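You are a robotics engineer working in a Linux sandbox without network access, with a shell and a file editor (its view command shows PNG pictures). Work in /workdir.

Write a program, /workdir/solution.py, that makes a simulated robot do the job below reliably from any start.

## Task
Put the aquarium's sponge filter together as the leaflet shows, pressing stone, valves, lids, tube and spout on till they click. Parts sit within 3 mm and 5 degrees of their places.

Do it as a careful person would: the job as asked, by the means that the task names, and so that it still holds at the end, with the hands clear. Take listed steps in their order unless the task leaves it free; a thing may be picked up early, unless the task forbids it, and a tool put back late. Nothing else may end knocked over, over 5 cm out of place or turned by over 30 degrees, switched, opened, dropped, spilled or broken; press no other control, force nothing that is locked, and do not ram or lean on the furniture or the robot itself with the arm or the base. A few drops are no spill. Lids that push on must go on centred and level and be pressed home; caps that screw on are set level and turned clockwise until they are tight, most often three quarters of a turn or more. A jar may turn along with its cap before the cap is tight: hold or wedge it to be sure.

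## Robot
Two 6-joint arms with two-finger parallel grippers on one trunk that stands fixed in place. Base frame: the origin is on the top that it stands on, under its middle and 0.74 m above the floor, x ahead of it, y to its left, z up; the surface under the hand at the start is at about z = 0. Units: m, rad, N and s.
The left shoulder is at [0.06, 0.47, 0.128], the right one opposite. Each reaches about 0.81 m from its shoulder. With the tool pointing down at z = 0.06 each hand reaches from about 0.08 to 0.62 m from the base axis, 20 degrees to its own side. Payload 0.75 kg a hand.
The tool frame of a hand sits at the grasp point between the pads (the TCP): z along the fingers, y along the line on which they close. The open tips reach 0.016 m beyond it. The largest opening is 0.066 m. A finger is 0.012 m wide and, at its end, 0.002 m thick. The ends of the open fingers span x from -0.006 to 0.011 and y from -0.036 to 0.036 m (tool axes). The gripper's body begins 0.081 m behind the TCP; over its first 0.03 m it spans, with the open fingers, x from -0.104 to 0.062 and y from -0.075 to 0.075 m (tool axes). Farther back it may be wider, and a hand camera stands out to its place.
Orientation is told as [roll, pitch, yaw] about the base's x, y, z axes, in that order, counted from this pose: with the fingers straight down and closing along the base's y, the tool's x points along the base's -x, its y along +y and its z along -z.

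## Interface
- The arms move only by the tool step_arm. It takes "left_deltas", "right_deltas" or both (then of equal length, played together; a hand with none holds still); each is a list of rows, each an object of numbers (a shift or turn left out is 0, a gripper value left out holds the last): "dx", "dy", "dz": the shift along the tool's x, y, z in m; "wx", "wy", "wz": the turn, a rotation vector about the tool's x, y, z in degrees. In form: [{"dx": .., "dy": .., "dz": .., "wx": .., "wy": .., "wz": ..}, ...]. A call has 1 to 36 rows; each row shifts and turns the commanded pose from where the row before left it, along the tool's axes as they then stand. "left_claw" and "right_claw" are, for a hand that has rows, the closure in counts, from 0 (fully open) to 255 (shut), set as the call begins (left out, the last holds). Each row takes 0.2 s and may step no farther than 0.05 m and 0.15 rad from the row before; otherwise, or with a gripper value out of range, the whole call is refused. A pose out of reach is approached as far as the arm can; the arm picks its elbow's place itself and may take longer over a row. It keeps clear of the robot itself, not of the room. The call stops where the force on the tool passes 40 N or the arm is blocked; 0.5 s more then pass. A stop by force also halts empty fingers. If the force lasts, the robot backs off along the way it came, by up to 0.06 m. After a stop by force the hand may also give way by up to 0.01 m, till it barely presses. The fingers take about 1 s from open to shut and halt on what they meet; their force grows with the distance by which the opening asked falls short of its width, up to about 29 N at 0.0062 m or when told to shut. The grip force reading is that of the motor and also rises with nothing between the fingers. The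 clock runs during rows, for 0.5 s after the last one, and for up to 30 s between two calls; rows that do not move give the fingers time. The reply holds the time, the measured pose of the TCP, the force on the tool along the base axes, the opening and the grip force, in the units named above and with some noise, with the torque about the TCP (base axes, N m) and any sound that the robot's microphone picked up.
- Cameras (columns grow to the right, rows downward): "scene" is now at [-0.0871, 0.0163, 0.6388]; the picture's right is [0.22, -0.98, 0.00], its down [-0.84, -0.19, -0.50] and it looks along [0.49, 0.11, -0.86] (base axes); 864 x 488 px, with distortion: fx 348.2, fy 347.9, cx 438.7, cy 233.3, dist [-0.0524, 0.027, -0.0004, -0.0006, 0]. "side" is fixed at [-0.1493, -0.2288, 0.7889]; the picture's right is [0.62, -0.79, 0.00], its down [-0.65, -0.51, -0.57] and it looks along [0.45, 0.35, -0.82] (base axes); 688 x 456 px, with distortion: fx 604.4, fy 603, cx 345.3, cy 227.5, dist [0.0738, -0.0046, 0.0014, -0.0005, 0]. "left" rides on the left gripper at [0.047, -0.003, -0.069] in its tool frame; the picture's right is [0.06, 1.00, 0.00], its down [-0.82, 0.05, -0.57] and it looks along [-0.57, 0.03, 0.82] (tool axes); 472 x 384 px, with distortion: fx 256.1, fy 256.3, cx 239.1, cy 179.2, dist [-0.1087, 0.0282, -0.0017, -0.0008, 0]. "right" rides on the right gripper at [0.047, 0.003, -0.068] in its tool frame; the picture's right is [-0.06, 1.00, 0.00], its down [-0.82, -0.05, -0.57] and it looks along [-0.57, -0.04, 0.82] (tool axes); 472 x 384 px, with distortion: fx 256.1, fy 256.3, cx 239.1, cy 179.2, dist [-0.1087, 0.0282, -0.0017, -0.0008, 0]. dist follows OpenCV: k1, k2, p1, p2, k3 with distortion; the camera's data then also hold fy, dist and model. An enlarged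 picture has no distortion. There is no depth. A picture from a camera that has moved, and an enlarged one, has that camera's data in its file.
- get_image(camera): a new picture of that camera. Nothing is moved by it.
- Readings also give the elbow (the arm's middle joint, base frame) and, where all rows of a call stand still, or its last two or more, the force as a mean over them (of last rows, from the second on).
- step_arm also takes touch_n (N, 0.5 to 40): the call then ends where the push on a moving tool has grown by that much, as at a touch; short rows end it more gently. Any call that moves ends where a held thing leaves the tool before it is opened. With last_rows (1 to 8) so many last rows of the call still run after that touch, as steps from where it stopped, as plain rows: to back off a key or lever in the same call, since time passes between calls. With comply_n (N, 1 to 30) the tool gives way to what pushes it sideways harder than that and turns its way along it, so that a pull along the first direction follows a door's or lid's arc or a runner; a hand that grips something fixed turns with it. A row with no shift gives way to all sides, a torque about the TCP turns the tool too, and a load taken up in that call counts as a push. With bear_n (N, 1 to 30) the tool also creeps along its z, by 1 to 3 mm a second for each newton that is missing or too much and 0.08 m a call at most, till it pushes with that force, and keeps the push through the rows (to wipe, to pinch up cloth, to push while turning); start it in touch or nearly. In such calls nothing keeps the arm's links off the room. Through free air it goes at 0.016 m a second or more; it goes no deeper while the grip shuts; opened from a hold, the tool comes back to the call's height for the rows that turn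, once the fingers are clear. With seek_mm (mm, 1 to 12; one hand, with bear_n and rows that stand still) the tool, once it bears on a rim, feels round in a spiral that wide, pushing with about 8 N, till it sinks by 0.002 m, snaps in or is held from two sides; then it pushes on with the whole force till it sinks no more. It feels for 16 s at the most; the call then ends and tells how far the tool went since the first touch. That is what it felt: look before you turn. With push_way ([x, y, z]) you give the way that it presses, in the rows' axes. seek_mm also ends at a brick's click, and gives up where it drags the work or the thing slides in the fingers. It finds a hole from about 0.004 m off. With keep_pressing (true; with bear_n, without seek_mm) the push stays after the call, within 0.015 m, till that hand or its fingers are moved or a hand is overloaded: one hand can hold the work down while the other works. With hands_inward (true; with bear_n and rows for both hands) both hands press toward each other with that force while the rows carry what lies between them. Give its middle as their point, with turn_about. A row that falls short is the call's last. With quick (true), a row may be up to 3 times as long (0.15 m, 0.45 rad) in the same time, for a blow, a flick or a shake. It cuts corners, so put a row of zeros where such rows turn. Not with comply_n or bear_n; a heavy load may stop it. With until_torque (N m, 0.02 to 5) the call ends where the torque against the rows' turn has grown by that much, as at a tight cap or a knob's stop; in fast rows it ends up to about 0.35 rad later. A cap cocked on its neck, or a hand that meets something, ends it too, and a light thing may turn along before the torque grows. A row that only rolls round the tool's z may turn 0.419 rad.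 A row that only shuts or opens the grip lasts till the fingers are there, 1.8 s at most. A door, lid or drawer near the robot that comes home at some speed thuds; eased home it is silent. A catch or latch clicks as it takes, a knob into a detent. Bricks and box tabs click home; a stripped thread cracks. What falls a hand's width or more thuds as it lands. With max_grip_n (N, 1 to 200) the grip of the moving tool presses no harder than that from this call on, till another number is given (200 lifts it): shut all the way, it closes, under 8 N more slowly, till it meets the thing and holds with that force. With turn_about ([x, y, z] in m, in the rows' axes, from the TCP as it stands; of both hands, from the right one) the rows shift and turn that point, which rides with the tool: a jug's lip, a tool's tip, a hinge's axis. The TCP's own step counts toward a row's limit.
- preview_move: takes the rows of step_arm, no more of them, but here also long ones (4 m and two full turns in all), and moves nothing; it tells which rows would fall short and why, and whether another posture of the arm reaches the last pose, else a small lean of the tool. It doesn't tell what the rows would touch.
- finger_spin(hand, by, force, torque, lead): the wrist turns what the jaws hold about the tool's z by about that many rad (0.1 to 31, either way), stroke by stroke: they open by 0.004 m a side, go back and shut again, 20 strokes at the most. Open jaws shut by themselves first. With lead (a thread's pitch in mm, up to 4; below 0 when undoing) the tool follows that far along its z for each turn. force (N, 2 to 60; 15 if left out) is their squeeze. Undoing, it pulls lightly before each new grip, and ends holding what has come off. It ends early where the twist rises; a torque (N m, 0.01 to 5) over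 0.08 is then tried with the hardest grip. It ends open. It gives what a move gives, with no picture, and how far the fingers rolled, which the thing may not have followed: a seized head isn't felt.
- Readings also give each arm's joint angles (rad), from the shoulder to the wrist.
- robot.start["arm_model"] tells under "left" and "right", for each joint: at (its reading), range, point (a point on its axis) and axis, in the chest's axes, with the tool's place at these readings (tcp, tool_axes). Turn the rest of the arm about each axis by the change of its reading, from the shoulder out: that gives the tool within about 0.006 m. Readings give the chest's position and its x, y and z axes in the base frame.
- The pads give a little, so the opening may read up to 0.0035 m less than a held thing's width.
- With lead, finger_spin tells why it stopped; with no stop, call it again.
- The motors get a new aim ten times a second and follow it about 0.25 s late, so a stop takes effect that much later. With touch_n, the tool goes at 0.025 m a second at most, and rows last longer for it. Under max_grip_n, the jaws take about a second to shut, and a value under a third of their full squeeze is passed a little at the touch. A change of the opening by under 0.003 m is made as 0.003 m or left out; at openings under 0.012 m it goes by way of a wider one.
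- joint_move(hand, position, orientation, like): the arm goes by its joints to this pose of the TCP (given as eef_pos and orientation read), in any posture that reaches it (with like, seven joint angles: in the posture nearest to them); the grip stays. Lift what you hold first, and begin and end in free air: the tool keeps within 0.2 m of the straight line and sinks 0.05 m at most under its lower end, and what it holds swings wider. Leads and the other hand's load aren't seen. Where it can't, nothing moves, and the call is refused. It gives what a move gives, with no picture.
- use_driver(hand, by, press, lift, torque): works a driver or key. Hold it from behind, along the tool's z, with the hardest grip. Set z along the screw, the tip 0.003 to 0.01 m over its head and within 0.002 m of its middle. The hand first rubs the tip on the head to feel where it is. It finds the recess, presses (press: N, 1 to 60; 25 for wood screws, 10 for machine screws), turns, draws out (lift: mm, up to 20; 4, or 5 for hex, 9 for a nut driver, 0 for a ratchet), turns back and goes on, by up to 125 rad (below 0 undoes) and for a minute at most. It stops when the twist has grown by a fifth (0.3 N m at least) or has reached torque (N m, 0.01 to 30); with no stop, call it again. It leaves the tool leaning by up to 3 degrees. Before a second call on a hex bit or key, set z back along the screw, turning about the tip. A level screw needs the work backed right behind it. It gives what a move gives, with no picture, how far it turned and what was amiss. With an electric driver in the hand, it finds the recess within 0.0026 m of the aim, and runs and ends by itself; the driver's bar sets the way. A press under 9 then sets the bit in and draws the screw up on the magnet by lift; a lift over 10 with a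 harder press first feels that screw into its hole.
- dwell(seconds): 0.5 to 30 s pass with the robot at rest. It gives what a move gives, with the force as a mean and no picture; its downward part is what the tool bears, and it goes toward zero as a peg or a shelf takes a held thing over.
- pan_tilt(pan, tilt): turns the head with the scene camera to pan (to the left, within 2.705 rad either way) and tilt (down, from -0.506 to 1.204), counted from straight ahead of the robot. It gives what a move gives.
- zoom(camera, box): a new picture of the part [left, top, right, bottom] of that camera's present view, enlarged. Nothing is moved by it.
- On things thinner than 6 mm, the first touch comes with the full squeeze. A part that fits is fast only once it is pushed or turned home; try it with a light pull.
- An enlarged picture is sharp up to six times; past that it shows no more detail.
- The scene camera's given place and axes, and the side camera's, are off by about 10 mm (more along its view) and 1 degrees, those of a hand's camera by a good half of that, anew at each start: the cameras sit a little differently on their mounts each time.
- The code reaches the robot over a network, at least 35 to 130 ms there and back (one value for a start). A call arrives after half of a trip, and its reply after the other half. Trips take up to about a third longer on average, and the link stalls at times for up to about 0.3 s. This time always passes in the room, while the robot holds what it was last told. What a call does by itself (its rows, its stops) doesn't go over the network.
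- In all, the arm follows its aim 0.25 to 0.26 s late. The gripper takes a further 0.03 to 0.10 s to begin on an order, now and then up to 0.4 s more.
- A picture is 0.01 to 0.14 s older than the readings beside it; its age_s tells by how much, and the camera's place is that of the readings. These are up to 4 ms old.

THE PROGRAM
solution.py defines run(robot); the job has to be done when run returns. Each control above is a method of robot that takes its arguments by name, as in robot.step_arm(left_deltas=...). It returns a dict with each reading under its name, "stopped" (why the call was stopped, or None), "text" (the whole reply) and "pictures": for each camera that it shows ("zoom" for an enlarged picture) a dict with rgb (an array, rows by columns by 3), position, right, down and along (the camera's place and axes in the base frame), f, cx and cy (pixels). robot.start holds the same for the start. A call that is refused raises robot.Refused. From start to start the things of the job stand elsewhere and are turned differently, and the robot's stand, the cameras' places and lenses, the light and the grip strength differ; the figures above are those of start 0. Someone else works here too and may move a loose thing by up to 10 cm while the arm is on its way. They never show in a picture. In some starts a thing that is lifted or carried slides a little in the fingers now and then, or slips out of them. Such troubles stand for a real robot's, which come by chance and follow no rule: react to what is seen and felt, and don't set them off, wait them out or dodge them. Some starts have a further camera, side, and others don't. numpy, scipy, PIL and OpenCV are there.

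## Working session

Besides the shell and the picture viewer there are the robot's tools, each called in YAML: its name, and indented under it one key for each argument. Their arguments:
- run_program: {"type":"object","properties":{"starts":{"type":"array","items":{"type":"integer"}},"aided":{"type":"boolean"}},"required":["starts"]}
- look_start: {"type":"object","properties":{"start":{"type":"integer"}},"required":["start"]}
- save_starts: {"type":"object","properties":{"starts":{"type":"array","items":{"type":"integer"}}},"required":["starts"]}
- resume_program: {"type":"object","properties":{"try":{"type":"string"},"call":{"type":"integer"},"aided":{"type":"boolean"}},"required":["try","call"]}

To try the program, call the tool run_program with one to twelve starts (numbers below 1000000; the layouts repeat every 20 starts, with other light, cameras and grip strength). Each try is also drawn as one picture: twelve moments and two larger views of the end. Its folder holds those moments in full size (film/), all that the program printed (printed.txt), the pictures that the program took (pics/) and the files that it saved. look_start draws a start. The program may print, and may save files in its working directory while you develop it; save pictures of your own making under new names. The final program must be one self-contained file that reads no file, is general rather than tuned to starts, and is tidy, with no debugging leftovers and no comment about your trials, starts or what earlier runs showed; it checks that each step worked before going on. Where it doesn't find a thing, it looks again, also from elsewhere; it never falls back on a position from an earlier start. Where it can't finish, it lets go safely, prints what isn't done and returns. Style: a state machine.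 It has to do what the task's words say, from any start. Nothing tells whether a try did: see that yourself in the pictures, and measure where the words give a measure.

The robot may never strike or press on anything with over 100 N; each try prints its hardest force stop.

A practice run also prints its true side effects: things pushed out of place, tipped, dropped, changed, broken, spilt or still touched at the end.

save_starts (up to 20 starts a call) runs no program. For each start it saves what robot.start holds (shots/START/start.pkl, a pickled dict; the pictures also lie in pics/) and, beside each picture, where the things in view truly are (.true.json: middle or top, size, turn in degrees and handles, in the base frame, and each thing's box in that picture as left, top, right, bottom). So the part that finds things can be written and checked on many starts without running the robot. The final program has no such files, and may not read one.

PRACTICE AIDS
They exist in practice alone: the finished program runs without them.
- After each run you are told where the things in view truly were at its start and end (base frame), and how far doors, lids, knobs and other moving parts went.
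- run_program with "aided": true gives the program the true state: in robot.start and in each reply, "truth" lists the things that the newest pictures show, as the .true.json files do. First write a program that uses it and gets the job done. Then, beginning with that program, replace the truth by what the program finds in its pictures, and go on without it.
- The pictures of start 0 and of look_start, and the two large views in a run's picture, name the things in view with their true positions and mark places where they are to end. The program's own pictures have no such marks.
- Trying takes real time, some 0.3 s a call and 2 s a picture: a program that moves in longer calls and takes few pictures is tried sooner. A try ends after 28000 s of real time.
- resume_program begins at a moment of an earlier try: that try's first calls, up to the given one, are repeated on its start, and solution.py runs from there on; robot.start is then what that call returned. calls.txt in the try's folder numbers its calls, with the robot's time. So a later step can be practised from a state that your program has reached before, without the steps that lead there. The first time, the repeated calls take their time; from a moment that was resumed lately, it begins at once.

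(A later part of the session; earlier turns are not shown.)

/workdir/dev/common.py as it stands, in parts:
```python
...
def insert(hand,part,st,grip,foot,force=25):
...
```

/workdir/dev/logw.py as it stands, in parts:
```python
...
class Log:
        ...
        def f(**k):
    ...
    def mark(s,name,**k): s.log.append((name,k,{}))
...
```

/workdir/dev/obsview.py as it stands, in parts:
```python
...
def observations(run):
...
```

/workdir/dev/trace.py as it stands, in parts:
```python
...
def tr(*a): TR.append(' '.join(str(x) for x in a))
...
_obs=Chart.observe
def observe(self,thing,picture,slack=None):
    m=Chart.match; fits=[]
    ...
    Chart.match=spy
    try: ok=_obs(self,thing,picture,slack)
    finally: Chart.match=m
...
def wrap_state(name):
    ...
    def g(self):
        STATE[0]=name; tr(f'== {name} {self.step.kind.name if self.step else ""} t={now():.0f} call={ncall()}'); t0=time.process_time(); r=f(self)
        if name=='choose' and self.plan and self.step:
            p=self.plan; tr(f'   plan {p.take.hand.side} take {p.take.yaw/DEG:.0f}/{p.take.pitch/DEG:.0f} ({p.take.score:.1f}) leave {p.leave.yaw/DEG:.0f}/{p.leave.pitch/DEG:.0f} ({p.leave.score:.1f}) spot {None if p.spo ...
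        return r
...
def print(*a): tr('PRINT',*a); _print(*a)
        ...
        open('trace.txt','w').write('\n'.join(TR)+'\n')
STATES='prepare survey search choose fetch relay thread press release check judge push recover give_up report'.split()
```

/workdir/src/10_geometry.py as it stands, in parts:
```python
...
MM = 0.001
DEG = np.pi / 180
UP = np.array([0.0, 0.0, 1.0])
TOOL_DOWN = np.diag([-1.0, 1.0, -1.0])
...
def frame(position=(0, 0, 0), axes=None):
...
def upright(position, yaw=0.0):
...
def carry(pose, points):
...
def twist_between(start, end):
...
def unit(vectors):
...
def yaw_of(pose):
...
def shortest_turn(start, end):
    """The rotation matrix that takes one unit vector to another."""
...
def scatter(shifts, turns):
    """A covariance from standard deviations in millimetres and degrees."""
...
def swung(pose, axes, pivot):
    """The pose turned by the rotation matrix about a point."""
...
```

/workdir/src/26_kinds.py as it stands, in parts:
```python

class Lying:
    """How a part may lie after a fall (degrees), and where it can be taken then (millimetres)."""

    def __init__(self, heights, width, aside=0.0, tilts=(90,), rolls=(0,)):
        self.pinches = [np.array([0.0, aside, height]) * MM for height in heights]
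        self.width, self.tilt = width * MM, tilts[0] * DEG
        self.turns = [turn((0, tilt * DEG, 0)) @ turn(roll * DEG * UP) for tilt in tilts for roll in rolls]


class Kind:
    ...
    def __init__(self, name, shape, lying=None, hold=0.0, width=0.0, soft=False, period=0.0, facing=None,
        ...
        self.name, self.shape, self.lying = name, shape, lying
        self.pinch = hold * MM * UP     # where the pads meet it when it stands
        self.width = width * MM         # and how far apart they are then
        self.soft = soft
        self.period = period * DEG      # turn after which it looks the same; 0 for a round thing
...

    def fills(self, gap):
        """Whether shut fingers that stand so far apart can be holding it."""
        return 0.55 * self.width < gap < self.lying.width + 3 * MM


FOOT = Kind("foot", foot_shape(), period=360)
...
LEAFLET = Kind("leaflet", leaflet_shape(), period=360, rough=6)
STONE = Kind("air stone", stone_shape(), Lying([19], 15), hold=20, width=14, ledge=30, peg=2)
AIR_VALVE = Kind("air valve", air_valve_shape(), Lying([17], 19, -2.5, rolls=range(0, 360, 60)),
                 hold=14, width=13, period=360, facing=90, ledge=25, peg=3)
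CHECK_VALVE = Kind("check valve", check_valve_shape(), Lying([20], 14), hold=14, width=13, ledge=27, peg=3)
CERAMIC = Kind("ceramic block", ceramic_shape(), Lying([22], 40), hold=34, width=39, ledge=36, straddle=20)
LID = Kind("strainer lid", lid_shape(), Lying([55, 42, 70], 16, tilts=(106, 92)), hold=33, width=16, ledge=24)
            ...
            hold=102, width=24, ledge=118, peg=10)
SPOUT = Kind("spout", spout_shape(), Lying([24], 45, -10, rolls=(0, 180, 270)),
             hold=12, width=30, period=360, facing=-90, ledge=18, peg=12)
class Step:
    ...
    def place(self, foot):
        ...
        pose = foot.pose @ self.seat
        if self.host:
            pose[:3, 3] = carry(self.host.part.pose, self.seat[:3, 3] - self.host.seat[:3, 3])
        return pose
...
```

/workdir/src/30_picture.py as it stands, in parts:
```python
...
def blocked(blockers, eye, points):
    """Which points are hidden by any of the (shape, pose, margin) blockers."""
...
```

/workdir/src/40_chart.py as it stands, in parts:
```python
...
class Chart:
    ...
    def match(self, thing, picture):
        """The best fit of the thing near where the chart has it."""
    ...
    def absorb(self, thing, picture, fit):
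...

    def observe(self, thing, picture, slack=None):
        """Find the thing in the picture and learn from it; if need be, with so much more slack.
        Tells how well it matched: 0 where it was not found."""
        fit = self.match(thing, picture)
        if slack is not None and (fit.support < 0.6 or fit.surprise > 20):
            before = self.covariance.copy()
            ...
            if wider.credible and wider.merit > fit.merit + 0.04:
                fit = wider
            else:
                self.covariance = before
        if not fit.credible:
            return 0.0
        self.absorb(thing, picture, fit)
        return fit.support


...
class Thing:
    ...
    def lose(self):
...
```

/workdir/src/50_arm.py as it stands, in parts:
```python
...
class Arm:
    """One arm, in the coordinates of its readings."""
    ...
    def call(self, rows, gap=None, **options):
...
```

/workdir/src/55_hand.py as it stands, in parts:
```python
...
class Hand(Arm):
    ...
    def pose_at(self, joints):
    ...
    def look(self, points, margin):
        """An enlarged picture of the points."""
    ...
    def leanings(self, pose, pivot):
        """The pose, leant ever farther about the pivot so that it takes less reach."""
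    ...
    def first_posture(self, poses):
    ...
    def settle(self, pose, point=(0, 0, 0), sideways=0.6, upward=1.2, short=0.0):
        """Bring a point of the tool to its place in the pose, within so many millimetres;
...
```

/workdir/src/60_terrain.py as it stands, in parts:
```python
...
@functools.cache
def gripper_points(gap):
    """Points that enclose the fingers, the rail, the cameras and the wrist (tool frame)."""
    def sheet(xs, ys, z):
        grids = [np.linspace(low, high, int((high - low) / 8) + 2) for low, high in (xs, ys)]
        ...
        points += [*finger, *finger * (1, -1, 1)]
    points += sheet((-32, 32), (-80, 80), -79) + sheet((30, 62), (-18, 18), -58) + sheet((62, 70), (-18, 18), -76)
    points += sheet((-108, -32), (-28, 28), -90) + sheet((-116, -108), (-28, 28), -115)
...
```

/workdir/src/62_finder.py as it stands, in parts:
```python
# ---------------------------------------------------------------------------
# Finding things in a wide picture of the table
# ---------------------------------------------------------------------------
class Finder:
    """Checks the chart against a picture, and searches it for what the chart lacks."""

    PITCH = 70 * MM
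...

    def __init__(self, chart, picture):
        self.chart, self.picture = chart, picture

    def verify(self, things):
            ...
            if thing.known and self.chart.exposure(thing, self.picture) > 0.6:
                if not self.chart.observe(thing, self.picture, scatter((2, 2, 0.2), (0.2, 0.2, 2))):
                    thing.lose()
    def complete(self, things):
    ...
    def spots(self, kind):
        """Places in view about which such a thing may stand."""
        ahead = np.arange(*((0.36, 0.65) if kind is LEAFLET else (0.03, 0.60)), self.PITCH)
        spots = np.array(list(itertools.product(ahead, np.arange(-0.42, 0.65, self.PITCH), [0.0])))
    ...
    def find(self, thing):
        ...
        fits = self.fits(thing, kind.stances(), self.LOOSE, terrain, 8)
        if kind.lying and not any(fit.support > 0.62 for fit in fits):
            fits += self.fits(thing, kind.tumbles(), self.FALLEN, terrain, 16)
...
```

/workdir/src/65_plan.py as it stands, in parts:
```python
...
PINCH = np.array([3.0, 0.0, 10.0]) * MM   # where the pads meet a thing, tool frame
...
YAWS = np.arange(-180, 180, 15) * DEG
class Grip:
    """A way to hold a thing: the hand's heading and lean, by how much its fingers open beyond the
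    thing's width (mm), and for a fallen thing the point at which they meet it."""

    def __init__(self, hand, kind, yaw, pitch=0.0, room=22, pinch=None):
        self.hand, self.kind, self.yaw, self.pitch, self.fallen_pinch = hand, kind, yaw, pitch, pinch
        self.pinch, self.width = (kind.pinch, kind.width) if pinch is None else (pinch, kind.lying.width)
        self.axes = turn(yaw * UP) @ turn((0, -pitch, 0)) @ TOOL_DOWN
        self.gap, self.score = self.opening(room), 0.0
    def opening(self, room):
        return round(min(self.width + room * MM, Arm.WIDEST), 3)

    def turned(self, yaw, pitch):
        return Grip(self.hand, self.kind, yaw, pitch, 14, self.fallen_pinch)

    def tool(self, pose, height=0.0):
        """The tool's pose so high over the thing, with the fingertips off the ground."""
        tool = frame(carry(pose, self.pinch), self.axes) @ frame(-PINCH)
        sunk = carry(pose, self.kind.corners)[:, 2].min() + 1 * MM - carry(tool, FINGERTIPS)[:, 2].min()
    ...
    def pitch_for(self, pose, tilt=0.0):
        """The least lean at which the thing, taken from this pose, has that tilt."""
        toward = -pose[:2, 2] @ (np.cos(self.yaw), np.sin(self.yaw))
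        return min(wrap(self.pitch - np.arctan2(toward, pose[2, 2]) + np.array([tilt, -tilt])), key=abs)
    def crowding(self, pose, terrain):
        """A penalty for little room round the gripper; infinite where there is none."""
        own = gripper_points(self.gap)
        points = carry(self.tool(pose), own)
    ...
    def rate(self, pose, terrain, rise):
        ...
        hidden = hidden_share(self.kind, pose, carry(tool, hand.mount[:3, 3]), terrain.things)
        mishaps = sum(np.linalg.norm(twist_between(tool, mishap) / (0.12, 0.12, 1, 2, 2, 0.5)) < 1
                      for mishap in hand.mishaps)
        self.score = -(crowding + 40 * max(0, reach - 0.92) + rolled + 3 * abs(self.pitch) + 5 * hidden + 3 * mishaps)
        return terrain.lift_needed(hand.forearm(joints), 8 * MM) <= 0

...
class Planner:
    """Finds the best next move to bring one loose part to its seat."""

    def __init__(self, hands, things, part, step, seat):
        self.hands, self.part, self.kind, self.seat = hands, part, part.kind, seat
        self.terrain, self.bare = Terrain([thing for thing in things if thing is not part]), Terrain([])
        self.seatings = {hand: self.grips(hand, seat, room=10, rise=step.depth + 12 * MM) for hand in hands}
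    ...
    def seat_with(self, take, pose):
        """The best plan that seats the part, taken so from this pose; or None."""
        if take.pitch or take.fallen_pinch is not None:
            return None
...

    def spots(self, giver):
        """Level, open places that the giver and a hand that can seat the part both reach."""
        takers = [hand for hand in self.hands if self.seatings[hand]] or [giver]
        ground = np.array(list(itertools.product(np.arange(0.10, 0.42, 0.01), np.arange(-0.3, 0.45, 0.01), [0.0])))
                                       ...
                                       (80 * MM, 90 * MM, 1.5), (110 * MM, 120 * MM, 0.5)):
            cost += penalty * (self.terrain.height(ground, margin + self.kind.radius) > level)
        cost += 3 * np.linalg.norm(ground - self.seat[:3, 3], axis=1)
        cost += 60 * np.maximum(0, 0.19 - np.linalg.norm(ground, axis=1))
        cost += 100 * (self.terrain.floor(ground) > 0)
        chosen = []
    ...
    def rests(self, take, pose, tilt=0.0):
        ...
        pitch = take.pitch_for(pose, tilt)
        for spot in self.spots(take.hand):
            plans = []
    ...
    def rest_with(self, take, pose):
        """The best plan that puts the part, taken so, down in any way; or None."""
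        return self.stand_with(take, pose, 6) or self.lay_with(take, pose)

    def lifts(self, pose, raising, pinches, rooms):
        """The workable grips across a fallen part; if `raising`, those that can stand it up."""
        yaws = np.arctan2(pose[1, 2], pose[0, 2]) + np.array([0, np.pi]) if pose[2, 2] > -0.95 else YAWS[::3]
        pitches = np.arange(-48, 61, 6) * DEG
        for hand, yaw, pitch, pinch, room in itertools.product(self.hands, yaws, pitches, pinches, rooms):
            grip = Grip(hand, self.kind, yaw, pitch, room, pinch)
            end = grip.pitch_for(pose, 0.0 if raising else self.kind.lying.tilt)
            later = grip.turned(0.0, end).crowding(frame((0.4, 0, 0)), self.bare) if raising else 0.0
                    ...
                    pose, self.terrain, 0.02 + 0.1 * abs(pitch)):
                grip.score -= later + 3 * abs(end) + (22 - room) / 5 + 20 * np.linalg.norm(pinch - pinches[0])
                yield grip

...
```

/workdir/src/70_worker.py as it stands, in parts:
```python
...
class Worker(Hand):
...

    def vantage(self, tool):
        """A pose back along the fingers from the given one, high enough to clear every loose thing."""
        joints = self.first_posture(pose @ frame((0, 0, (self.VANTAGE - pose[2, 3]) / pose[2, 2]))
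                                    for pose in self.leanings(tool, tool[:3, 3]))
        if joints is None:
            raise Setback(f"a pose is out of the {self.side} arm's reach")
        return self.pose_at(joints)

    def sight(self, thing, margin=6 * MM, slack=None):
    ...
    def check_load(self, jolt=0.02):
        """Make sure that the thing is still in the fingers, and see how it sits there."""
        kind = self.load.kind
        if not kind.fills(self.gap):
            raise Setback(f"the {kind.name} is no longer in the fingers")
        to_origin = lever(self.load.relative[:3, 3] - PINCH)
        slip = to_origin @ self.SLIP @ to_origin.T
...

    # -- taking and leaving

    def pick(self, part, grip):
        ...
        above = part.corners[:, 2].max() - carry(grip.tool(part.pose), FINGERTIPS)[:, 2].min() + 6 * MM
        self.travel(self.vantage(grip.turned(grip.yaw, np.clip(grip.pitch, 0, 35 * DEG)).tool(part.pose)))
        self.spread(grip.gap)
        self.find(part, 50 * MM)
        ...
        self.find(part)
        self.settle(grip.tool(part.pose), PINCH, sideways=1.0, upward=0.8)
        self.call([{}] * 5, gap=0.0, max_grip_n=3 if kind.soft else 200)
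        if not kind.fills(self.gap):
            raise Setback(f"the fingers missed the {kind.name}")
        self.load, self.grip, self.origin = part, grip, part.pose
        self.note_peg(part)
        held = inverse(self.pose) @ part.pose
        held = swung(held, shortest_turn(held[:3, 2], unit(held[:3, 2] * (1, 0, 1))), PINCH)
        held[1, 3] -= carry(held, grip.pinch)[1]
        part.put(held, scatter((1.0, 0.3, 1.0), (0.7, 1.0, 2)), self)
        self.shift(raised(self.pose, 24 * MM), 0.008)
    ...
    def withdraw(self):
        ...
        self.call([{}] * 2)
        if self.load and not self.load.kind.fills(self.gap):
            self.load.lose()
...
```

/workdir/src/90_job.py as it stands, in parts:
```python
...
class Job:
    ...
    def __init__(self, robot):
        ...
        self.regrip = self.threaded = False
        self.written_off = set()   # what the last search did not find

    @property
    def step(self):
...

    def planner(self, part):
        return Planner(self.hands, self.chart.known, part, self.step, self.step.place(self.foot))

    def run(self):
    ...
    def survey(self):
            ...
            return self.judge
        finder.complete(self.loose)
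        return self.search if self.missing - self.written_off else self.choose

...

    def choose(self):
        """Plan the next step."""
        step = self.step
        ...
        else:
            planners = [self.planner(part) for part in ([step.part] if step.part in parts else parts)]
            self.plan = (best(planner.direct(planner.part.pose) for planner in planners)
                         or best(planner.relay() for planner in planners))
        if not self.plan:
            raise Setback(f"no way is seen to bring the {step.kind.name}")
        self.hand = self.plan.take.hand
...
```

View /tmp/m.png

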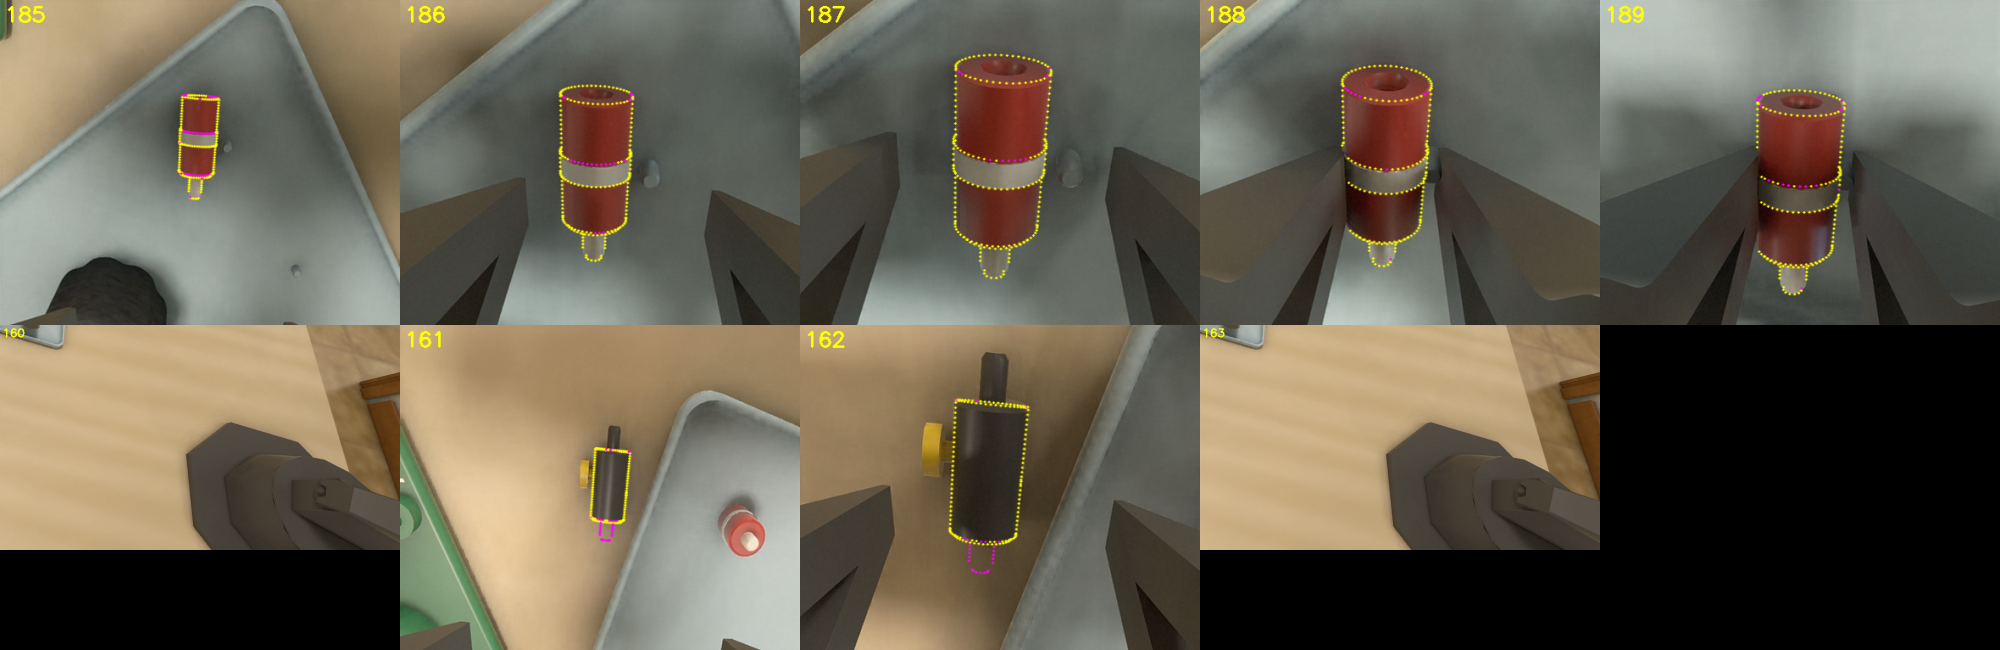

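```bash
cd /workdir; awk '/plan right take -115\/-36/{p=1} p{print; n++} n>9{exit}' runs/020_start49/trace.txt | cut -c1-160; echo; awk '/plan right take 97\/-36/{p=1} p{print} /plan right take 54/{exit}' runs/020_start53/trace.txt | grep -v "obs.*\(tray\|leaflet\|valve\|stone\|spout\|ceramic\)" | cut -c1-160
```

```text
   plan right take -115/-36 (-7.1) leave 90/54 (-3.1) spot (array([380., 130.,   0.]), 0) 7s
== fetch blue sponge t=1214 call=833
PRINT Setback: a pose is out of the right arm's reach
== recover blue sponge t=1214 call=833
== survey blue sponge t=1214 call=833
     obs424 foot           n=324 sup=0.78 tint=0.67 sur= 1.4 d=[ -0.9  -0.3   1.8   0.0  -0.0  -0.0] ok=True
     obs425 leaflet        n=176 sup=0.83 tint=0.88 sur= 0.6 d=[ -0.5  -0.1   4.8  -0.3  -0.0  -0.0] ok=True
     obs426 tray           n=337 sup=0.70 tint=1.00 sur= 1.9 d=[ -0.2  -0.2   1.2  -0.0  -1.1  -0.2] ok=True
     obs427 tray           n=335 sup=0.81 tint=1.00 sur= 0.1 d=[  0.3  -0.2  -0.7   0.0  -0.1   0.0] ok=True
     obs428 spout          n=166 sup=0.76 tint=0.78 sur= 0.0 d=[ -0.0  -0.0   0.0   0.0  -0.0   0.0] ok=True

   plan right take 97/-36 (-10.7) leave 150/55 (-3.3) spot (array([160.,  10.,   0.]), 0) 6s
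== fetch lift tube t=1571 call=1054
   travel -> None (1) tip [ 102.08 -104.94  168.6 ] F [1.2 0.7 5.1] gap 60.4  
   spread -> None (1) tip [ 102.62 -105.28  167.97] F [-0.5 -1.6  1.3] gap 47.5  
     obs658 lift tube      n=232 sup=0.41 tint=0.96 sur=12.5 d=[ -9.5  -0.8  -1.7  -0.7   1.2  -0.1] ok=True
     obs658 lift tube      n=234 sup=0.69 tint=0.99 sur=12.3 d=[-14.3  39.2  -2.7  -3.4  -0.4  -0.1] ok=True
   travel -> None (2) tip [ 86.44 -71.22  50.16] F [ -0.6 -11.6   1.1] gap 47.5  
     obs659 lift tube      n=205 sup=0.59 tint=0.96 sur= 8.1 d=[ -1.8   6.4   4.1   0.6   0.9  -0.4] ok=True
     obs659 lift tube      n=211 sup=0.73 tint=0.98 sur= 0.4 d=[ -1.3   0.6   0.9   4.9   0.5  -0.5] ok=True
   settle -> False (14) tip [ 86.99 -69.55  48.7 ] F [-1.  -4.4  1.9] gap 47.5  
     obs660 lift tube      n=201 sup=0.73 tint=0.99 sur= 0.7 d=[  0.3   0.3   0.1   0.0   0.3   0.0] ok=True
   settle -> False (14) tip [ 87.52 -72.04  32.51] F [-0.7 -1.   1.9] gap 47.5  
PRINT Setback: the fingers missed the lift tube
== recover lift tube t=1648 call=1091
   spread -> None (1) tip [ 87.63 -72.7   31.37] F [ 0.  -1.2  2.5] gap 10.1  
== survey lift tube t=1654 call=1094
   travel -> None (2) tip [ 324.64 -522.11  263.06] F [ 5.9 -3.   5. ] gap 10.1  
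     obs661 foot           n=315 sup=0.87 tint=0.74 sur= 7.6 d=[ -1.3  -0.8   2.2   0.0  -0.0   0.0] ok=True
     obs668 lift tube      n=235 sup=0.52 tint=0.95 sur=27.0 d=[ 10.9  -5.2  -1.7  -0.2  -1.1   0.6] ok=True
     obs668 lift tube      n=235 sup=0.52 tint=0.95 sur=16.2 d=[ 11.0  -5.6  -2.3  -0.1  -1.0   0.6] ok=True
== choose lift tube t=1665 call=1106
   plan left take 277/0 (-1.9) leave -120/-0 (-0.1) spot (array([ 75.  , 119.38,  12.55]), 90) 11s
== fetch lift tube t=1665 call=1106
PRINT Setback: the left arm finds no free way
== recover lift tube t=1665 call=1106
== survey lift tube t=1665 call=1106
     obs671 foot           n=315 sup=0.88 tint=0.75 sur= 7.2 d=[ -1.2  -0.8   2.1   0.0  -0.0   0.0] ok=True
     obs678 lift tube      n=235 sup=0.53 tint=0.95 sur= 1.0 d=[  0.6  -0.3  -2.4   0.0  -0.7  -0.0] ok=True
     obs678 lift tube      n=235 sup=0.53 tint=0.95 sur= 1.0 d=[  0.7  -0.4  -2.5   0.0  -0.5  -0.0] ok=True
== choose lift tube t=1689 call=1116
   plan right take 97/0 (-4.6) leave 60/0 (-0.1) spot (array([  65.  , -260.62,   12.54]), 90) 11s
== fetch lift tube t=1689 call=1116
   travel -> None (1) tip [ 96.26 -72.75 170.29] F [-0.4  2.3  4. ] gap 10.1  
   spread -> None (1) tip [ 96.26 -72.79 169.39] F [-1.2 -1.9  0.7] gap 46.9  
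     obs681 lift tube      n=229 sup=0.65 tint=0.98 sur= 3.1 d=[ -2.5   2.4   1.5   0.2   1.0  -0.5] ok=True
   travel -> None (1) tip [ 95.87 -74.19  27.48] F [-0.7  1.1  3.8] gap 46.9  
     obs682 lift tube      n=222 sup=0.66 tint=0.96 sur= 3.1 d=[ -2.3   0.6   1.7  -0.1  -0.3  -0.1] ok=True
   settle -> True (1) tip [ 94.52 -72.51  29.06] F [ 1.  -1.5 -5.3] gap 46.9  
     obs683 lift tube      n=217 sup=0.66 tint=0.96 sur= 0.5 d=[ -0.4   0.1   0.1  -0.0  -0.5  -0.0] ok=True
   settle -> True (2) tip [ 94.87 -71.85   5.42] F [0.2 2.3 1.8] gap 46.9  
     obs684 lift tube      n=198 sup=0.59 tint=0.96 sur=10.7 d=[ -0.5   0.3  -0.3  -2.9  -0.3  -0.6] ok=True
     obs684 lift tube      n=198 sup=0.65 tint=0.96 sur= 0.6 d=[ -0.3   0.2   2.2  -4.4  -0.5  -0.6] ok=True
   pick -> None (13) tip [ 95.78 -75.31  25.17] F [-0.6 -0.2 -7.1] gap 23.4  
== relay lift tube t=1728 call=1129
   travel -> None (1) tip [  80.61 -233.06   26.81] F [-0.3  1.   3.9] gap 23.4  
     obs685 lift tube      n=198 sup=0.58 tint=0.96 sur= 3.6 d=[  0.0   0.1   0.2  -0.6   0.3  -0.1] ok=True
     obs685 lift tube      n=197 sup=0.62 tint=0.96 sur= 0.1 d=[  0.0   0.1   0.5  -1.3   0.7  -0.2] ok=True
   settle -> True (1) tip [  80.61 -234.86   17.74] F [2.  2.5 3.4] gap 23.4  
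   bear(0.5) -> True (1) tip [  80.2  -234.79   10.37] F [1.  1.3 3.5] gap 23.4  
   bear(0.5) -> True (1) tip [  80.59 -234.82    7.68] F [0.3 0.2 8.3] gap 23.4  
   bear(0.5) -> True (1) tip [  80.6  -234.62    7.38] F [-0.1 -3.7 20.5] gap 23.4  
   bear(0.5) -> True (1) tip [  80.47 -234.34    7.36] F [ 1.9 -3.9 19.4] gap 23.4  
   bear(0) -> True (1) tip [  81.18 -234.58    7.31] F [ 0.7  2.8 -4.8] gap 23.4  
   spread -> None (1) tip [  80.13 -234.06    7.92] F [-3.2  2.1 -3.3] gap 35.3  
     obs686 lift tube      n=222 sup=0.66 tint=0.97 sur= 0.1 d=[  0.5  -0.7   1.1  -0.3   0.2  -0.2] ok=True
== survey lift tube t=1745 call=1140
   travel -> None (2) tip [ 327.35 -520.27  262.04] F [-4.4 -0.3 -4.5] gap 35.3  
     obs687 foot           n=315 sup=0.88 tint=0.75 sur= 7.3 d=[ -1.2  -0.8   2.1   0.0  -0.0   0.0] ok=True
     obs694 lift tube      n=266 sup=0.27 tint=0.96 sur=10.4 d=[  1.9  -3.7   3.5  -0.3  -0.1  -0.1] ok=False
     obs694 lift tube      n=267 sup=0.28 tint=0.96 sur=10.6 d=[  0.2  -7.9   2.0  -0.2   0.1  -0.1] ok=False
     obs697 lift tube      n=214 sup=0.70 tint=0.97 sur= 2.4 d=[  0.4  -2.5  -3.6  -7.1   4.1  -3.6] ok=True
   find lift tube True [  76.93 -300.13   22.12] 54 tilt 103 47s 0.74/0.98 0.74/0.98 0.71/0.96 T(72,-242,b-1,tilt90,yaw-34)
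== choose lift tube t=1757 call=1152
   plan right take 54/-42 (-7.3) leave 150/61 (-3.5) spot (array([190.,  20.,   0.]), 0) 9s
```

```bash
cd /workdir/dev; cat > /tmp/st.py <<'E'
from obsview import *
last=None
for i,o in enumerate(observations('20_53')):
    if o['kind']=='foot' and o['side']=='scene': print(i,o['step'],(o['post'][:3,3]/MM).round(0),round(yaw_of(o['post'])/DEG,1),end=' | ')
E
python3 - < /tmp/st.py
```

```text
0 0 [238. 136.   0.] 28.3 | 19 0 [241. 137.   0.] 28.1 | 35 0 [241. 137.   0.] 28.0 | 51 0 [241. 137.   0.] 28.0 | 67 0 [241. 137.   0.] 27.9 | 82 0 [241. 137.   0.] 27.9 | 97 0 [241. 137.   0.] 27.9 | 112 1 [241. 137.   0.] 27.9 | 131 1 [242. 136.   0.] 27.9 | 146 1 [242. 136.   0.] 27.9 | 163 1 [242. 136.   0.] 27.9 | 178 1 [243. 136.   0.] 28.1 | 193 1 [244. 136.   0.] 28.2 | 208 1 [244. 136.   0.] 28.3 | 223 3 [244. 137.   0.] 28.5 | 242 3 [245. 137.   0.] 28.6 | 261 3 [245. 137.   0.] 28.6 | 282 3 [248. 137.   0.] 28.8 | 302 3 [253. 135.   0.] 29.0 | 326 4 [254. 136.   0.] 29.3 | 339 4 [256. 137.   0.] 29.6 | 352 4 [257. 137.   0.] 29.9 | 365 4 [258. 138.   0.] 30.2 | 378 4 [260. 138.   0.] 30.5 | 391 4 [261. 139.   0.] 30.7 | 404 4 [262. 139.   0.] 31.0 | 417 5 [263. 140.   0.] 31.2 | 434 5 [264. 140.   0.] 31.3 | 450 5 [265. 141.   0.] 31.5 | 475 6 [266. 141.   0.] 31.6 | 491 6 [266. 141.   0.] 31.7 | 509 6 [266. 141.   0.] 31.7 | 534 7 [267. 142.   0.] 31.8 | 549 7 [268. 142.   0.] 31.9 | 578 8 [268. 142.   0.] 31.9 | 592 8 [268. 143.   0.] 32.0 | 609 8 [269. 143.   0.] 32.0 | 635 9 [269. 143.   0.] 32.0 | 648 9 [269. 143.   0.] 32.1 | 661 9 [269. 143.   0.] 32.1 | 671 9 [268. 143.   0.] 32.0 | 687 9 [268. 143.   0.] 32.0 | 704 9 [268. 143.   0.] 32.1 | 728 10 [268. 143.   0.] 32.1 | 741 10 [268. 143.   0.] 32.1 | 756 10 [268. 143.   0.]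 32.1 | 780 -1 [269. 143.   0.] 32.1 | 
```

```bash
cd /workdir; cat > /tmp/e.py <<'E'
import sys; sys.path.insert(0,'/workdir/dev'); from sub import sub
K='src/26_kinds.py'
sub(K,'''class Lying:
    """How a part may lie after a fall (degrees), and where it can be taken then (millimetres)."""

    def __init__(self, heights, width, aside=0.0, tilts=(90,), rolls=(0,)):
        self.pinches = [np.array([0.0, aside, height]) * MM for height in heights]
        self.width, self.tilt = width * MM, tilts[0] * DEG
''','''class Pinch:
    """Where the pads meet a part, on its sides or on its ends, and how far apart (millimetres)."""

    def __init__(self, height, width, aside=0.0, endwise=False):
        self.point, self.width, self.endwise = np.array([0.0, aside, height]) * MM, width * MM, endwise


class Lying:
    """How a part may lie after a fall (degrees), and where it can be taken then (millimetres)."""

    def __init__(self, heights, width, length=None, aside=0.0, tilts=(90,), rolls=(0,)):
        self.pinches = [Pinch(height, width, aside) for height in heights]
        self.pinches += [Pinch(length / 2, length, aside, True)] if length else []
        self.tilt = tilts[0] * DEG
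''')
sub(K,'''        self.pinch = hold * MM * UP     # where the pads meet it when it stands
        self.width = width * MM         # and how far apart they are then
''','''        self.pinch = Pinch(hold, width)   # how it is taken when it stands
        self.width = width * MM
''')
sub(K,'''
    def fills(self, gap):
        """Whether shut fingers that stand so far apart can be holding it."""
        return 0.55 * self.width < gap < self.lying.width + 3 * MM
''','')
sub(K,'Lying([19], 15)','Lying([19, 10, 25], 15, 30)')
sub(K,'Lying([17], 19, -2.5,','Lying([17], 19, 34, -2.5,')
sub(K,'Lying([20], 14)','Lying([20, 9], 14, 37)')
sub(K,'Lying([22], 40)','Lying([22, 12], 40, 36)')
sub(K,'Lying([24], 45, -10,','Lying([24], 45, 48, -10,')
sub(K,'''        if self.host:
''','''        if self.host and self.host.done:
''')
T='src/60_terrain.py'
sub(T,'''def gripper_points(gap):
    """Points that enclose the fingers, the rail, the cameras and the wrist (tool frame)."""
''','''def gripper_points(gap, shutting=False):
    """Points that enclose the fingers, the rail, the cameras and the wrist (tool frame); if
    `shutting`, also what lies between the fingertips."""
''')
sub(T,'''    points += sheet((-32, 32), (-80, 80), -79)''','''    if shutting:
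        points += sheet((-2, 10), (-half, 0), 16) + sheet((-2, 10), (0, half), 16) + sheet((4, 4), (-half, half), 16)
    points += sheet((-32, 32), (-80, 80), -79)''')
P='src/65_plan.py'
sub(P,'''    thing's width (mm), and for a fallen thing the point at which they meet it."""
''','''    thing's width (mm), and for a fallen thing the pinch."""
''')
sub(P,'''        self.hand, self.kind, self.yaw, self.pitch, self.fallen_pinch = hand, kind, yaw, pitch, pinch
        self.pinch, self.width = (kind.pinch, kind.width) if pinch is None else (pinch, kind.lying.width)
''','''        self.hand, self.kind, self.yaw, self.pitch, self.pinch = hand, kind, yaw, pitch, pinch or kind.pinch
        self.fallen = self.pinch is not kind.pinch
''')
sub(P,'''        return round(min(self.width + room * MM, Arm.WIDEST), 3)
''','''        return round(min(self.pinch.width + room * MM, Arm.WIDEST), 3)

    def fills(self, gap):
        """Whether shut fingers that stand so far apart can be holding the thing."""
        return 0.55 * self.kind.width < gap < self.pinch.width + 3 * MM
''')
sub(P,'14, self.fallen_pinch)','14, self.pinch)')
sub(P,'frame(carry(pose, self.pinch), self.axes)','frame(carry(pose, self.pinch.point), self.axes)')
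sub(P,'''        toward = -pose[:2, 2] @''','''        if self.pinch.endwise:
            return self.pitch
        toward = -pose[:2, 2] @''')
sub(P,'own = gripper_points(self.gap)','own = gripper_points(self.gap, self.fallen)')
sub(P,'''    """Finds the best next move to bring one loose part to its seat."""

    def __init__(self, hands, things, part, step, seat):
        self.hands, self.part, self.kind, self.seat = hands, part, part.kind, seat
''','''    """Finds the best next move to bring one loose part to its seat, or away from a part to `shun`."""

    def __init__(self, hands, things, part, step, seat, shun=None):
        self.hands, self.part, self.kind, self.seat, self.shun = hands, part, part.kind, seat, shun
''')
sub(P,'if take.pitch or take.fallen_pinch is not None:','if take.pitch or take.fallen:')
sub(P,'''    def spots(self, giver):
        """Level, open places that the giver and a hand that can seat the part both reach."""
''','''    def spots(self, giver, radius):
        """Level places, so far open, that the giver and a hand that can seat the part both reach."""
''')
sub(P,'ground, margin + self.kind.radius) > level)','ground, margin + radius) > level)')
sub(P,'''        cost += 60 * np.maximum(0, 0.19 - np.linalg.norm(ground, axis=1))
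''','''        cost += 60 * np.maximum(0, max(0.19, 0.16 + radius) - np.linalg.norm(ground, axis=1))
        cost += 60 * np.maximum(0, 0.08 + radius - ground[:, 0])
        if self.shun:
            cost += 100 * (np.linalg.norm(ground - self.shun.middle, axis=1) < 0.14)
''')
sub(P,'for spot in self.spots(take.hand):','for spot in self.spots(take.hand, self.kind.extent if tilt else self.kind.radius):')
sub(P,'''        """The workable grips across a fallen part; if `raising`, those that can stand it up."""
''','''        """The workable grips on a fallen part; if `raising`, those that can stand it up."""
''')
sub(P,'''            grip = Grip(hand, self.kind, yaw, pitch, room, pinch)
''','''            if pinch.endwise and (raising or abs(pose[2, 2]) > 0.4):
                continue
            grip = Grip(hand, self.kind, yaw + pinch.endwise * np.pi / 2, pitch, room, pinch)
''')
sub(P,'''                grip.score -= later + 3 * abs(end) + (22 - room) / 5 + 20 * np.linalg.norm(pinch - pinches[0])
''','''                grip.score -= later + 3 * abs(end) + (22 - room) / 5 + 0.5 * pinches.index(pinch)
''')
sub(P,'''        return self.stand_with(take, pose, 6) or self.lay_with(take, pose)
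''','''        return (not take.pinch.endwise and self.stand_with(take, pose, 6)) or self.lay_with(take, pose)
''')
# chart / finder
C='src/40_chart.py'
sub(C,'''    def observe(self, thing, picture, slack=None):
        """Find the thing in the picture and learn from it; if need be, with so much more slack.
        Tells how well it matched: 0 where it was not found."""
        fit = self.match(thing, picture)
''','''    def observe(self, thing, picture, slack=None, stale=False):
        """Find the thing in the picture, if need be with so much more slack, and learn from it;
        from a `stale` view only if the thing has moved. Tells how well it matched: 0 if not at all."""
        fit = self.match(thing, picture)
''')
sub(C,'''                fit = wider
''','''                fit, stale = wider, False
''')
sub(C,'''        if not fit.credible:
            return 0.0
        self.absorb(thing, picture, fit)
        return fit.support
''','''        if fit.credible and not stale:
            self.absorb(thing, picture, fit)
        return fit.support * fit.credible
''')
F='src/62_finder.py'
sub(F,'''# Finding things in a wide picture of the table''','''# Finding things in a picture of the table''')
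sub(F,'''    """Checks the chart against a picture, and searches it for what the chart lacks."""
''','''    """Checks the chart against a picture, and searches it for what the chart lacks: all over, or
    in a close view only about its `focus`."""
''')
sub(F,'''    def __init__(self, chart, picture):
        self.chart, self.picture = chart, picture
''','''    def __init__(self, chart, picture, focus=None):
        self.chart, self.picture, self.focus = chart, picture, focus
''')
sub(F,'scatter((2, 2, 0.2), (0.2, 0.2, 2))):','scatter((2, 2, 0.2), (0.2, 0.2, 2)), stale=True):')
sub(F,'''        ahead = np.arange(*((0.36''','''        if self.focus is not None:
            return [self.focus * (1, 1, 0)]
        ahead = np.arange(*((0.36''')
sub(F,'''        if kind.lying and not any(fit.support > 0.62 for fit in fits):''','''        if kind.lying and (self.focus is not None or not any(fit.support > 0.62 for fit in fits)):''')
W='src/70_worker.py'
sub(W,'''    def vantage(self, tool):
        """A pose back along the fingers from the given one, high enough to clear every loose thing."""
        joints = self.first_posture(pose @ frame((0, 0, (self.VANTAGE - pose[2, 3]) / pose[2, 2]))
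                                    for pose in self.leanings(tool, tool[:3, 3]))
        if joints is None:
            raise Setback(f"a pose is out of the {self.side} arm's reach")
        return self.pose_at(joints)
''','''    def vantage(self, *tools):
        """A pose back along the fingers from one of the given ones, high enough to clear every
        loose thing; or None."""
        joints = self.first_posture(pose @ frame((0, 0, (self.VANTAGE - pose[2, 3]) / pose[2, 2]))
                                    for tool in tools for pose in self.leanings(tool, tool[:3, 3]))
        return None if joints is None else self.pose_at(joints)

    def viewpoints(self, part):
        """(penalty, pose) for the poses from which the hand can look down on the part."""
        others = [(thing.kind.shape, thing.pose, 0.0) for thing in self.chart.known if thing is not part]
        for yaw in YAWS[::2]:
            pose = self.vantage(upright(part.middle, yaw) @ frame((-0.03, 0, 0), TOOL_DOWN))
            if pose is not None:
                hidden = blocked(others, carry(pose, self.mount[:3, 3]), part.corners + 3 * MM * UP).mean()
                yield 3 * hidden + pose[2, 2] + 0.02 * abs(yaw) + 0.3 * self.mishaps_near(pose), pose

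    def mishaps_near(self, pose):
        return sum(np.linalg.norm(twist_between(pose, mishap) / (0.12, 0.12, 1, 2, 2, 0.5)) < 1
                   for mishap in self.mishaps)
''')
sub(P,'''        mishaps = sum(np.linalg.norm(twist_between(tool, mishap) / (0.12, 0.12, 1, 2, 2, 0.5)) < 1
                      for mishap in hand.mishaps)
        self.score = -(crowding + 40 * max(0, reach - 0.92) + rolled + 3 * abs(self.pitch) + 5 * hidden + 3 * mishaps)
''','''        self.score = -(crowding + 40 * max(0, reach - 0.92) + rolled + 5 * hidden
                       + 3 * (abs(self.pitch) + hand.mishaps_near(tool)))
''')
sub(W,'''        self.travel(self.vantage(grip.turned(grip.yaw, np.clip(grip.pitch, 0, 35 * DEG)).tool(part.pose)))
''','''        self.aim = grip.tool(part.pose)
        vantage = self.vantage(grip.turned(grip.yaw, np.clip(grip.pitch, 0, 35 * DEG)).tool(part.pose), self.aim)
        if vantage is None:
            raise Setback(f"the {self.side} arm cannot look at the {kind.name}")
        self.travel(vantage)
''')
sub(W,'''        self.settle(grip.tool(part.pose), PINCH, sideways=1.0, upward=0.8)
        self.call([{}] * 5, gap=0.0, max_grip_n=3 if kind.soft else 200)
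        if not kind.fills(self.gap):
''','''        self.settle(grip.tool(part.pose), PINCH, sideways=1.0, upward=0.8)
        if np.linalg.norm(carry(self.pose, PINCH) - carry(grip.tool(part.pose), PINCH)) > 5 * MM:
            raise Setback(f"the fingers do not get to the {kind.name}")
        self.call([{}] * 5, gap=0.0, max_grip_n=3 if kind.soft else 200)
        if not grip.fills(self.gap):
''')
sub(W,'''        held = swung(held, shortest_turn(held[:3, 2], unit(held[:3, 2] * (1, 0, 1))), PINCH)
        held[1, 3] -= carry(held, grip.pinch)[1]
''','''        squared = unit(held[:3, 2] * ((0, 1, 0) if grip.pinch.endwise else (1, 0, 1)))
        held = swung(held, shortest_turn(held[:3, 2], squared), PINCH)
        held[1, 3] -= carry(held, grip.pinch.point)[1]
''')
sub(W,'''        kind = self.load.kind
        if not kind.fills(self.gap):
            raise Setback(f"the {kind.name} is no longer in the fingers")
''','''        if not self.grip.fills(self.gap):
            raise Setback(f"the {self.load.kind.name} is no longer in the fingers")
''')
sub(W,'if self.load and not self.load.kind.fills(self.gap):','if self.load and not self.grip.fills(self.gap):')
sub(W,'''    # -- taking and leaving
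''','''    def examine(self, part, viewpoint):
        """See from close by how a part stands or lies among its neighbours."""
        self.travel(viewpoint)
        self.spread(self.WIDEST)
        for thing in self.chart.known:
            near = np.linalg.norm(thing.middle - part.middle) < thing.kind.extent + part.kind.extent + 30 * MM
            if near and thing is not part and not thing.carrier and thing.kind is not LEAFLET:
                self.sight(thing, 10 * MM)
        place = part.middle
        picture = self.look([place], part.kind.extent + 35 * MM)
        part.lose()
        Finder(self.chart, picture, place).find(part)
        if not part.known:
            part.doubts.append(place)
            raise Setback(f"the {part.kind.name} is not where it seemed to be")

    # -- taking and leaving
''')
J='src/90_job.py'
sub(J,'''   # what the last search did not find
''','''   # what the last search did not find
        self.strayed = set()       # parts that were lost, and have not been seen from close by since
''')
sub(J,'''    def planner(self, part):
        return Planner(self.hands, self.chart.known, part, self.step, self.step.place(self.foot))
''','''    def planner(self, part, shun=None):
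        step = next(step for step in self.steps if step.kind is part.kind and not step.done)
        return Planner(self.hands, self.chart.known, part, step, step.place(self.foot), shun)

    def clearing(self, part):
        """A plan that moves a neighbour away from a part that cannot be taken; or None."""
        def room(other):
            return np.linalg.norm((other.middle - part.middle)[:2]) - other.kind.extent - part.kind.extent / 2

        others = [other for other in self.loose if other.known and other.kind.lying and other is not part]
        plans = (self.planner(other, part).relay() for other in sorted(others, key=room) if room(other) < 0.06)
        return next(filter(None, plans), None)
''')
sub(J,'''        finder.complete(self.loose)
''','''        self.strayed |= {thing for thing in self.missing if thing.kind.lying and self.plan}
        finder.complete(self.loose)
''')
sub(J,'''    def choose(self):
''','''    def examine(self):
        """Take a close look at a part that has turned up again."""
        part = next(part for part in self.strayed if part.known)
        views = [(*view, hand) for hand in self.hands for view in hand.viewpoints(part)]
        if views:
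            _, viewpoint, hand = min(views, key=lambda view: view[0])
            hand.examine(part, viewpoint)
            hand.park()
        self.strayed.remove(part)
        return self.choose

    def choose(self):
''')
sub(J,'''        else:
            planners = [self.planner(part) for part in ([step.part] if step.part in parts else parts)]
            self.plan = (best(planner.direct(planner.part.pose) for planner in planners)
                         or best(planner.relay() for planner in planners))
''','''        elif any(part.known for part in self.strayed):
            return self.examine
        else:
            planners = [self.planner(part) for part in parts]
            self.plan = (best(planner.direct(planner.part.pose) for planner in planners)
                         or best(planner.relay() for planner in planners))
            if not self.plan:
                self.plan, self.setbacks = self.clearing(parts[0]), self.setbacks + 1
''')
sub('dev/trace.py',' search choose',' search examine choose')
sub('dev/trace.py','def observe(self,thing,picture,slack=None):','def observe(self,thing,picture,slack=None,stale=False):')
sub('dev/trace.py','ok=_obs(self,thing,picture,slack)','ok=_obs(self,thing,picture,slack,stale)')
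sub('dev/trace.py',"if name=='choose' and self.plan and self.step:","if name=='choose' and r==self.fetch:")
sub('dev/trace.py',"tr(f'   plan {p.take.hand.side} take","tr(f'   plan {p.part.kind.name} {p.take.hand.side} {\"endwise \"*p.take.pinch.endwise}take")
sub('dev/trace.py',"t0=time.process_time(); r=f(self)","""t0=time.process_time()
        if name=='choose': ROBOT.mark('chart',things=[(t.kind.name,t.pose,t.pegs,t.carrier is self.foot) for t in self.chart.known],step=self.steps.index(self.step) if self.step else -1,setbacks=self.setbacks)
        r=f(self)""")
E
python3 /tmp/e.py && python3 dev/build.py 99 && python3 -c "import solution" && awk 'length>120{print FILENAME": "FNR}' src/*; grep -n "fills\|fallen_pinch\|\.lying\.width" src/*
```

```text
src/65_plan.py:25:    def fills(self, gap):
src/70_worker.py:128:        if not self.grip.fills(self.gap):
src/70_worker.py:175:        if not grip.fills(self.gap):
src/70_worker.py:245:        if self.load and not self.grip.fills(self.gap):
```

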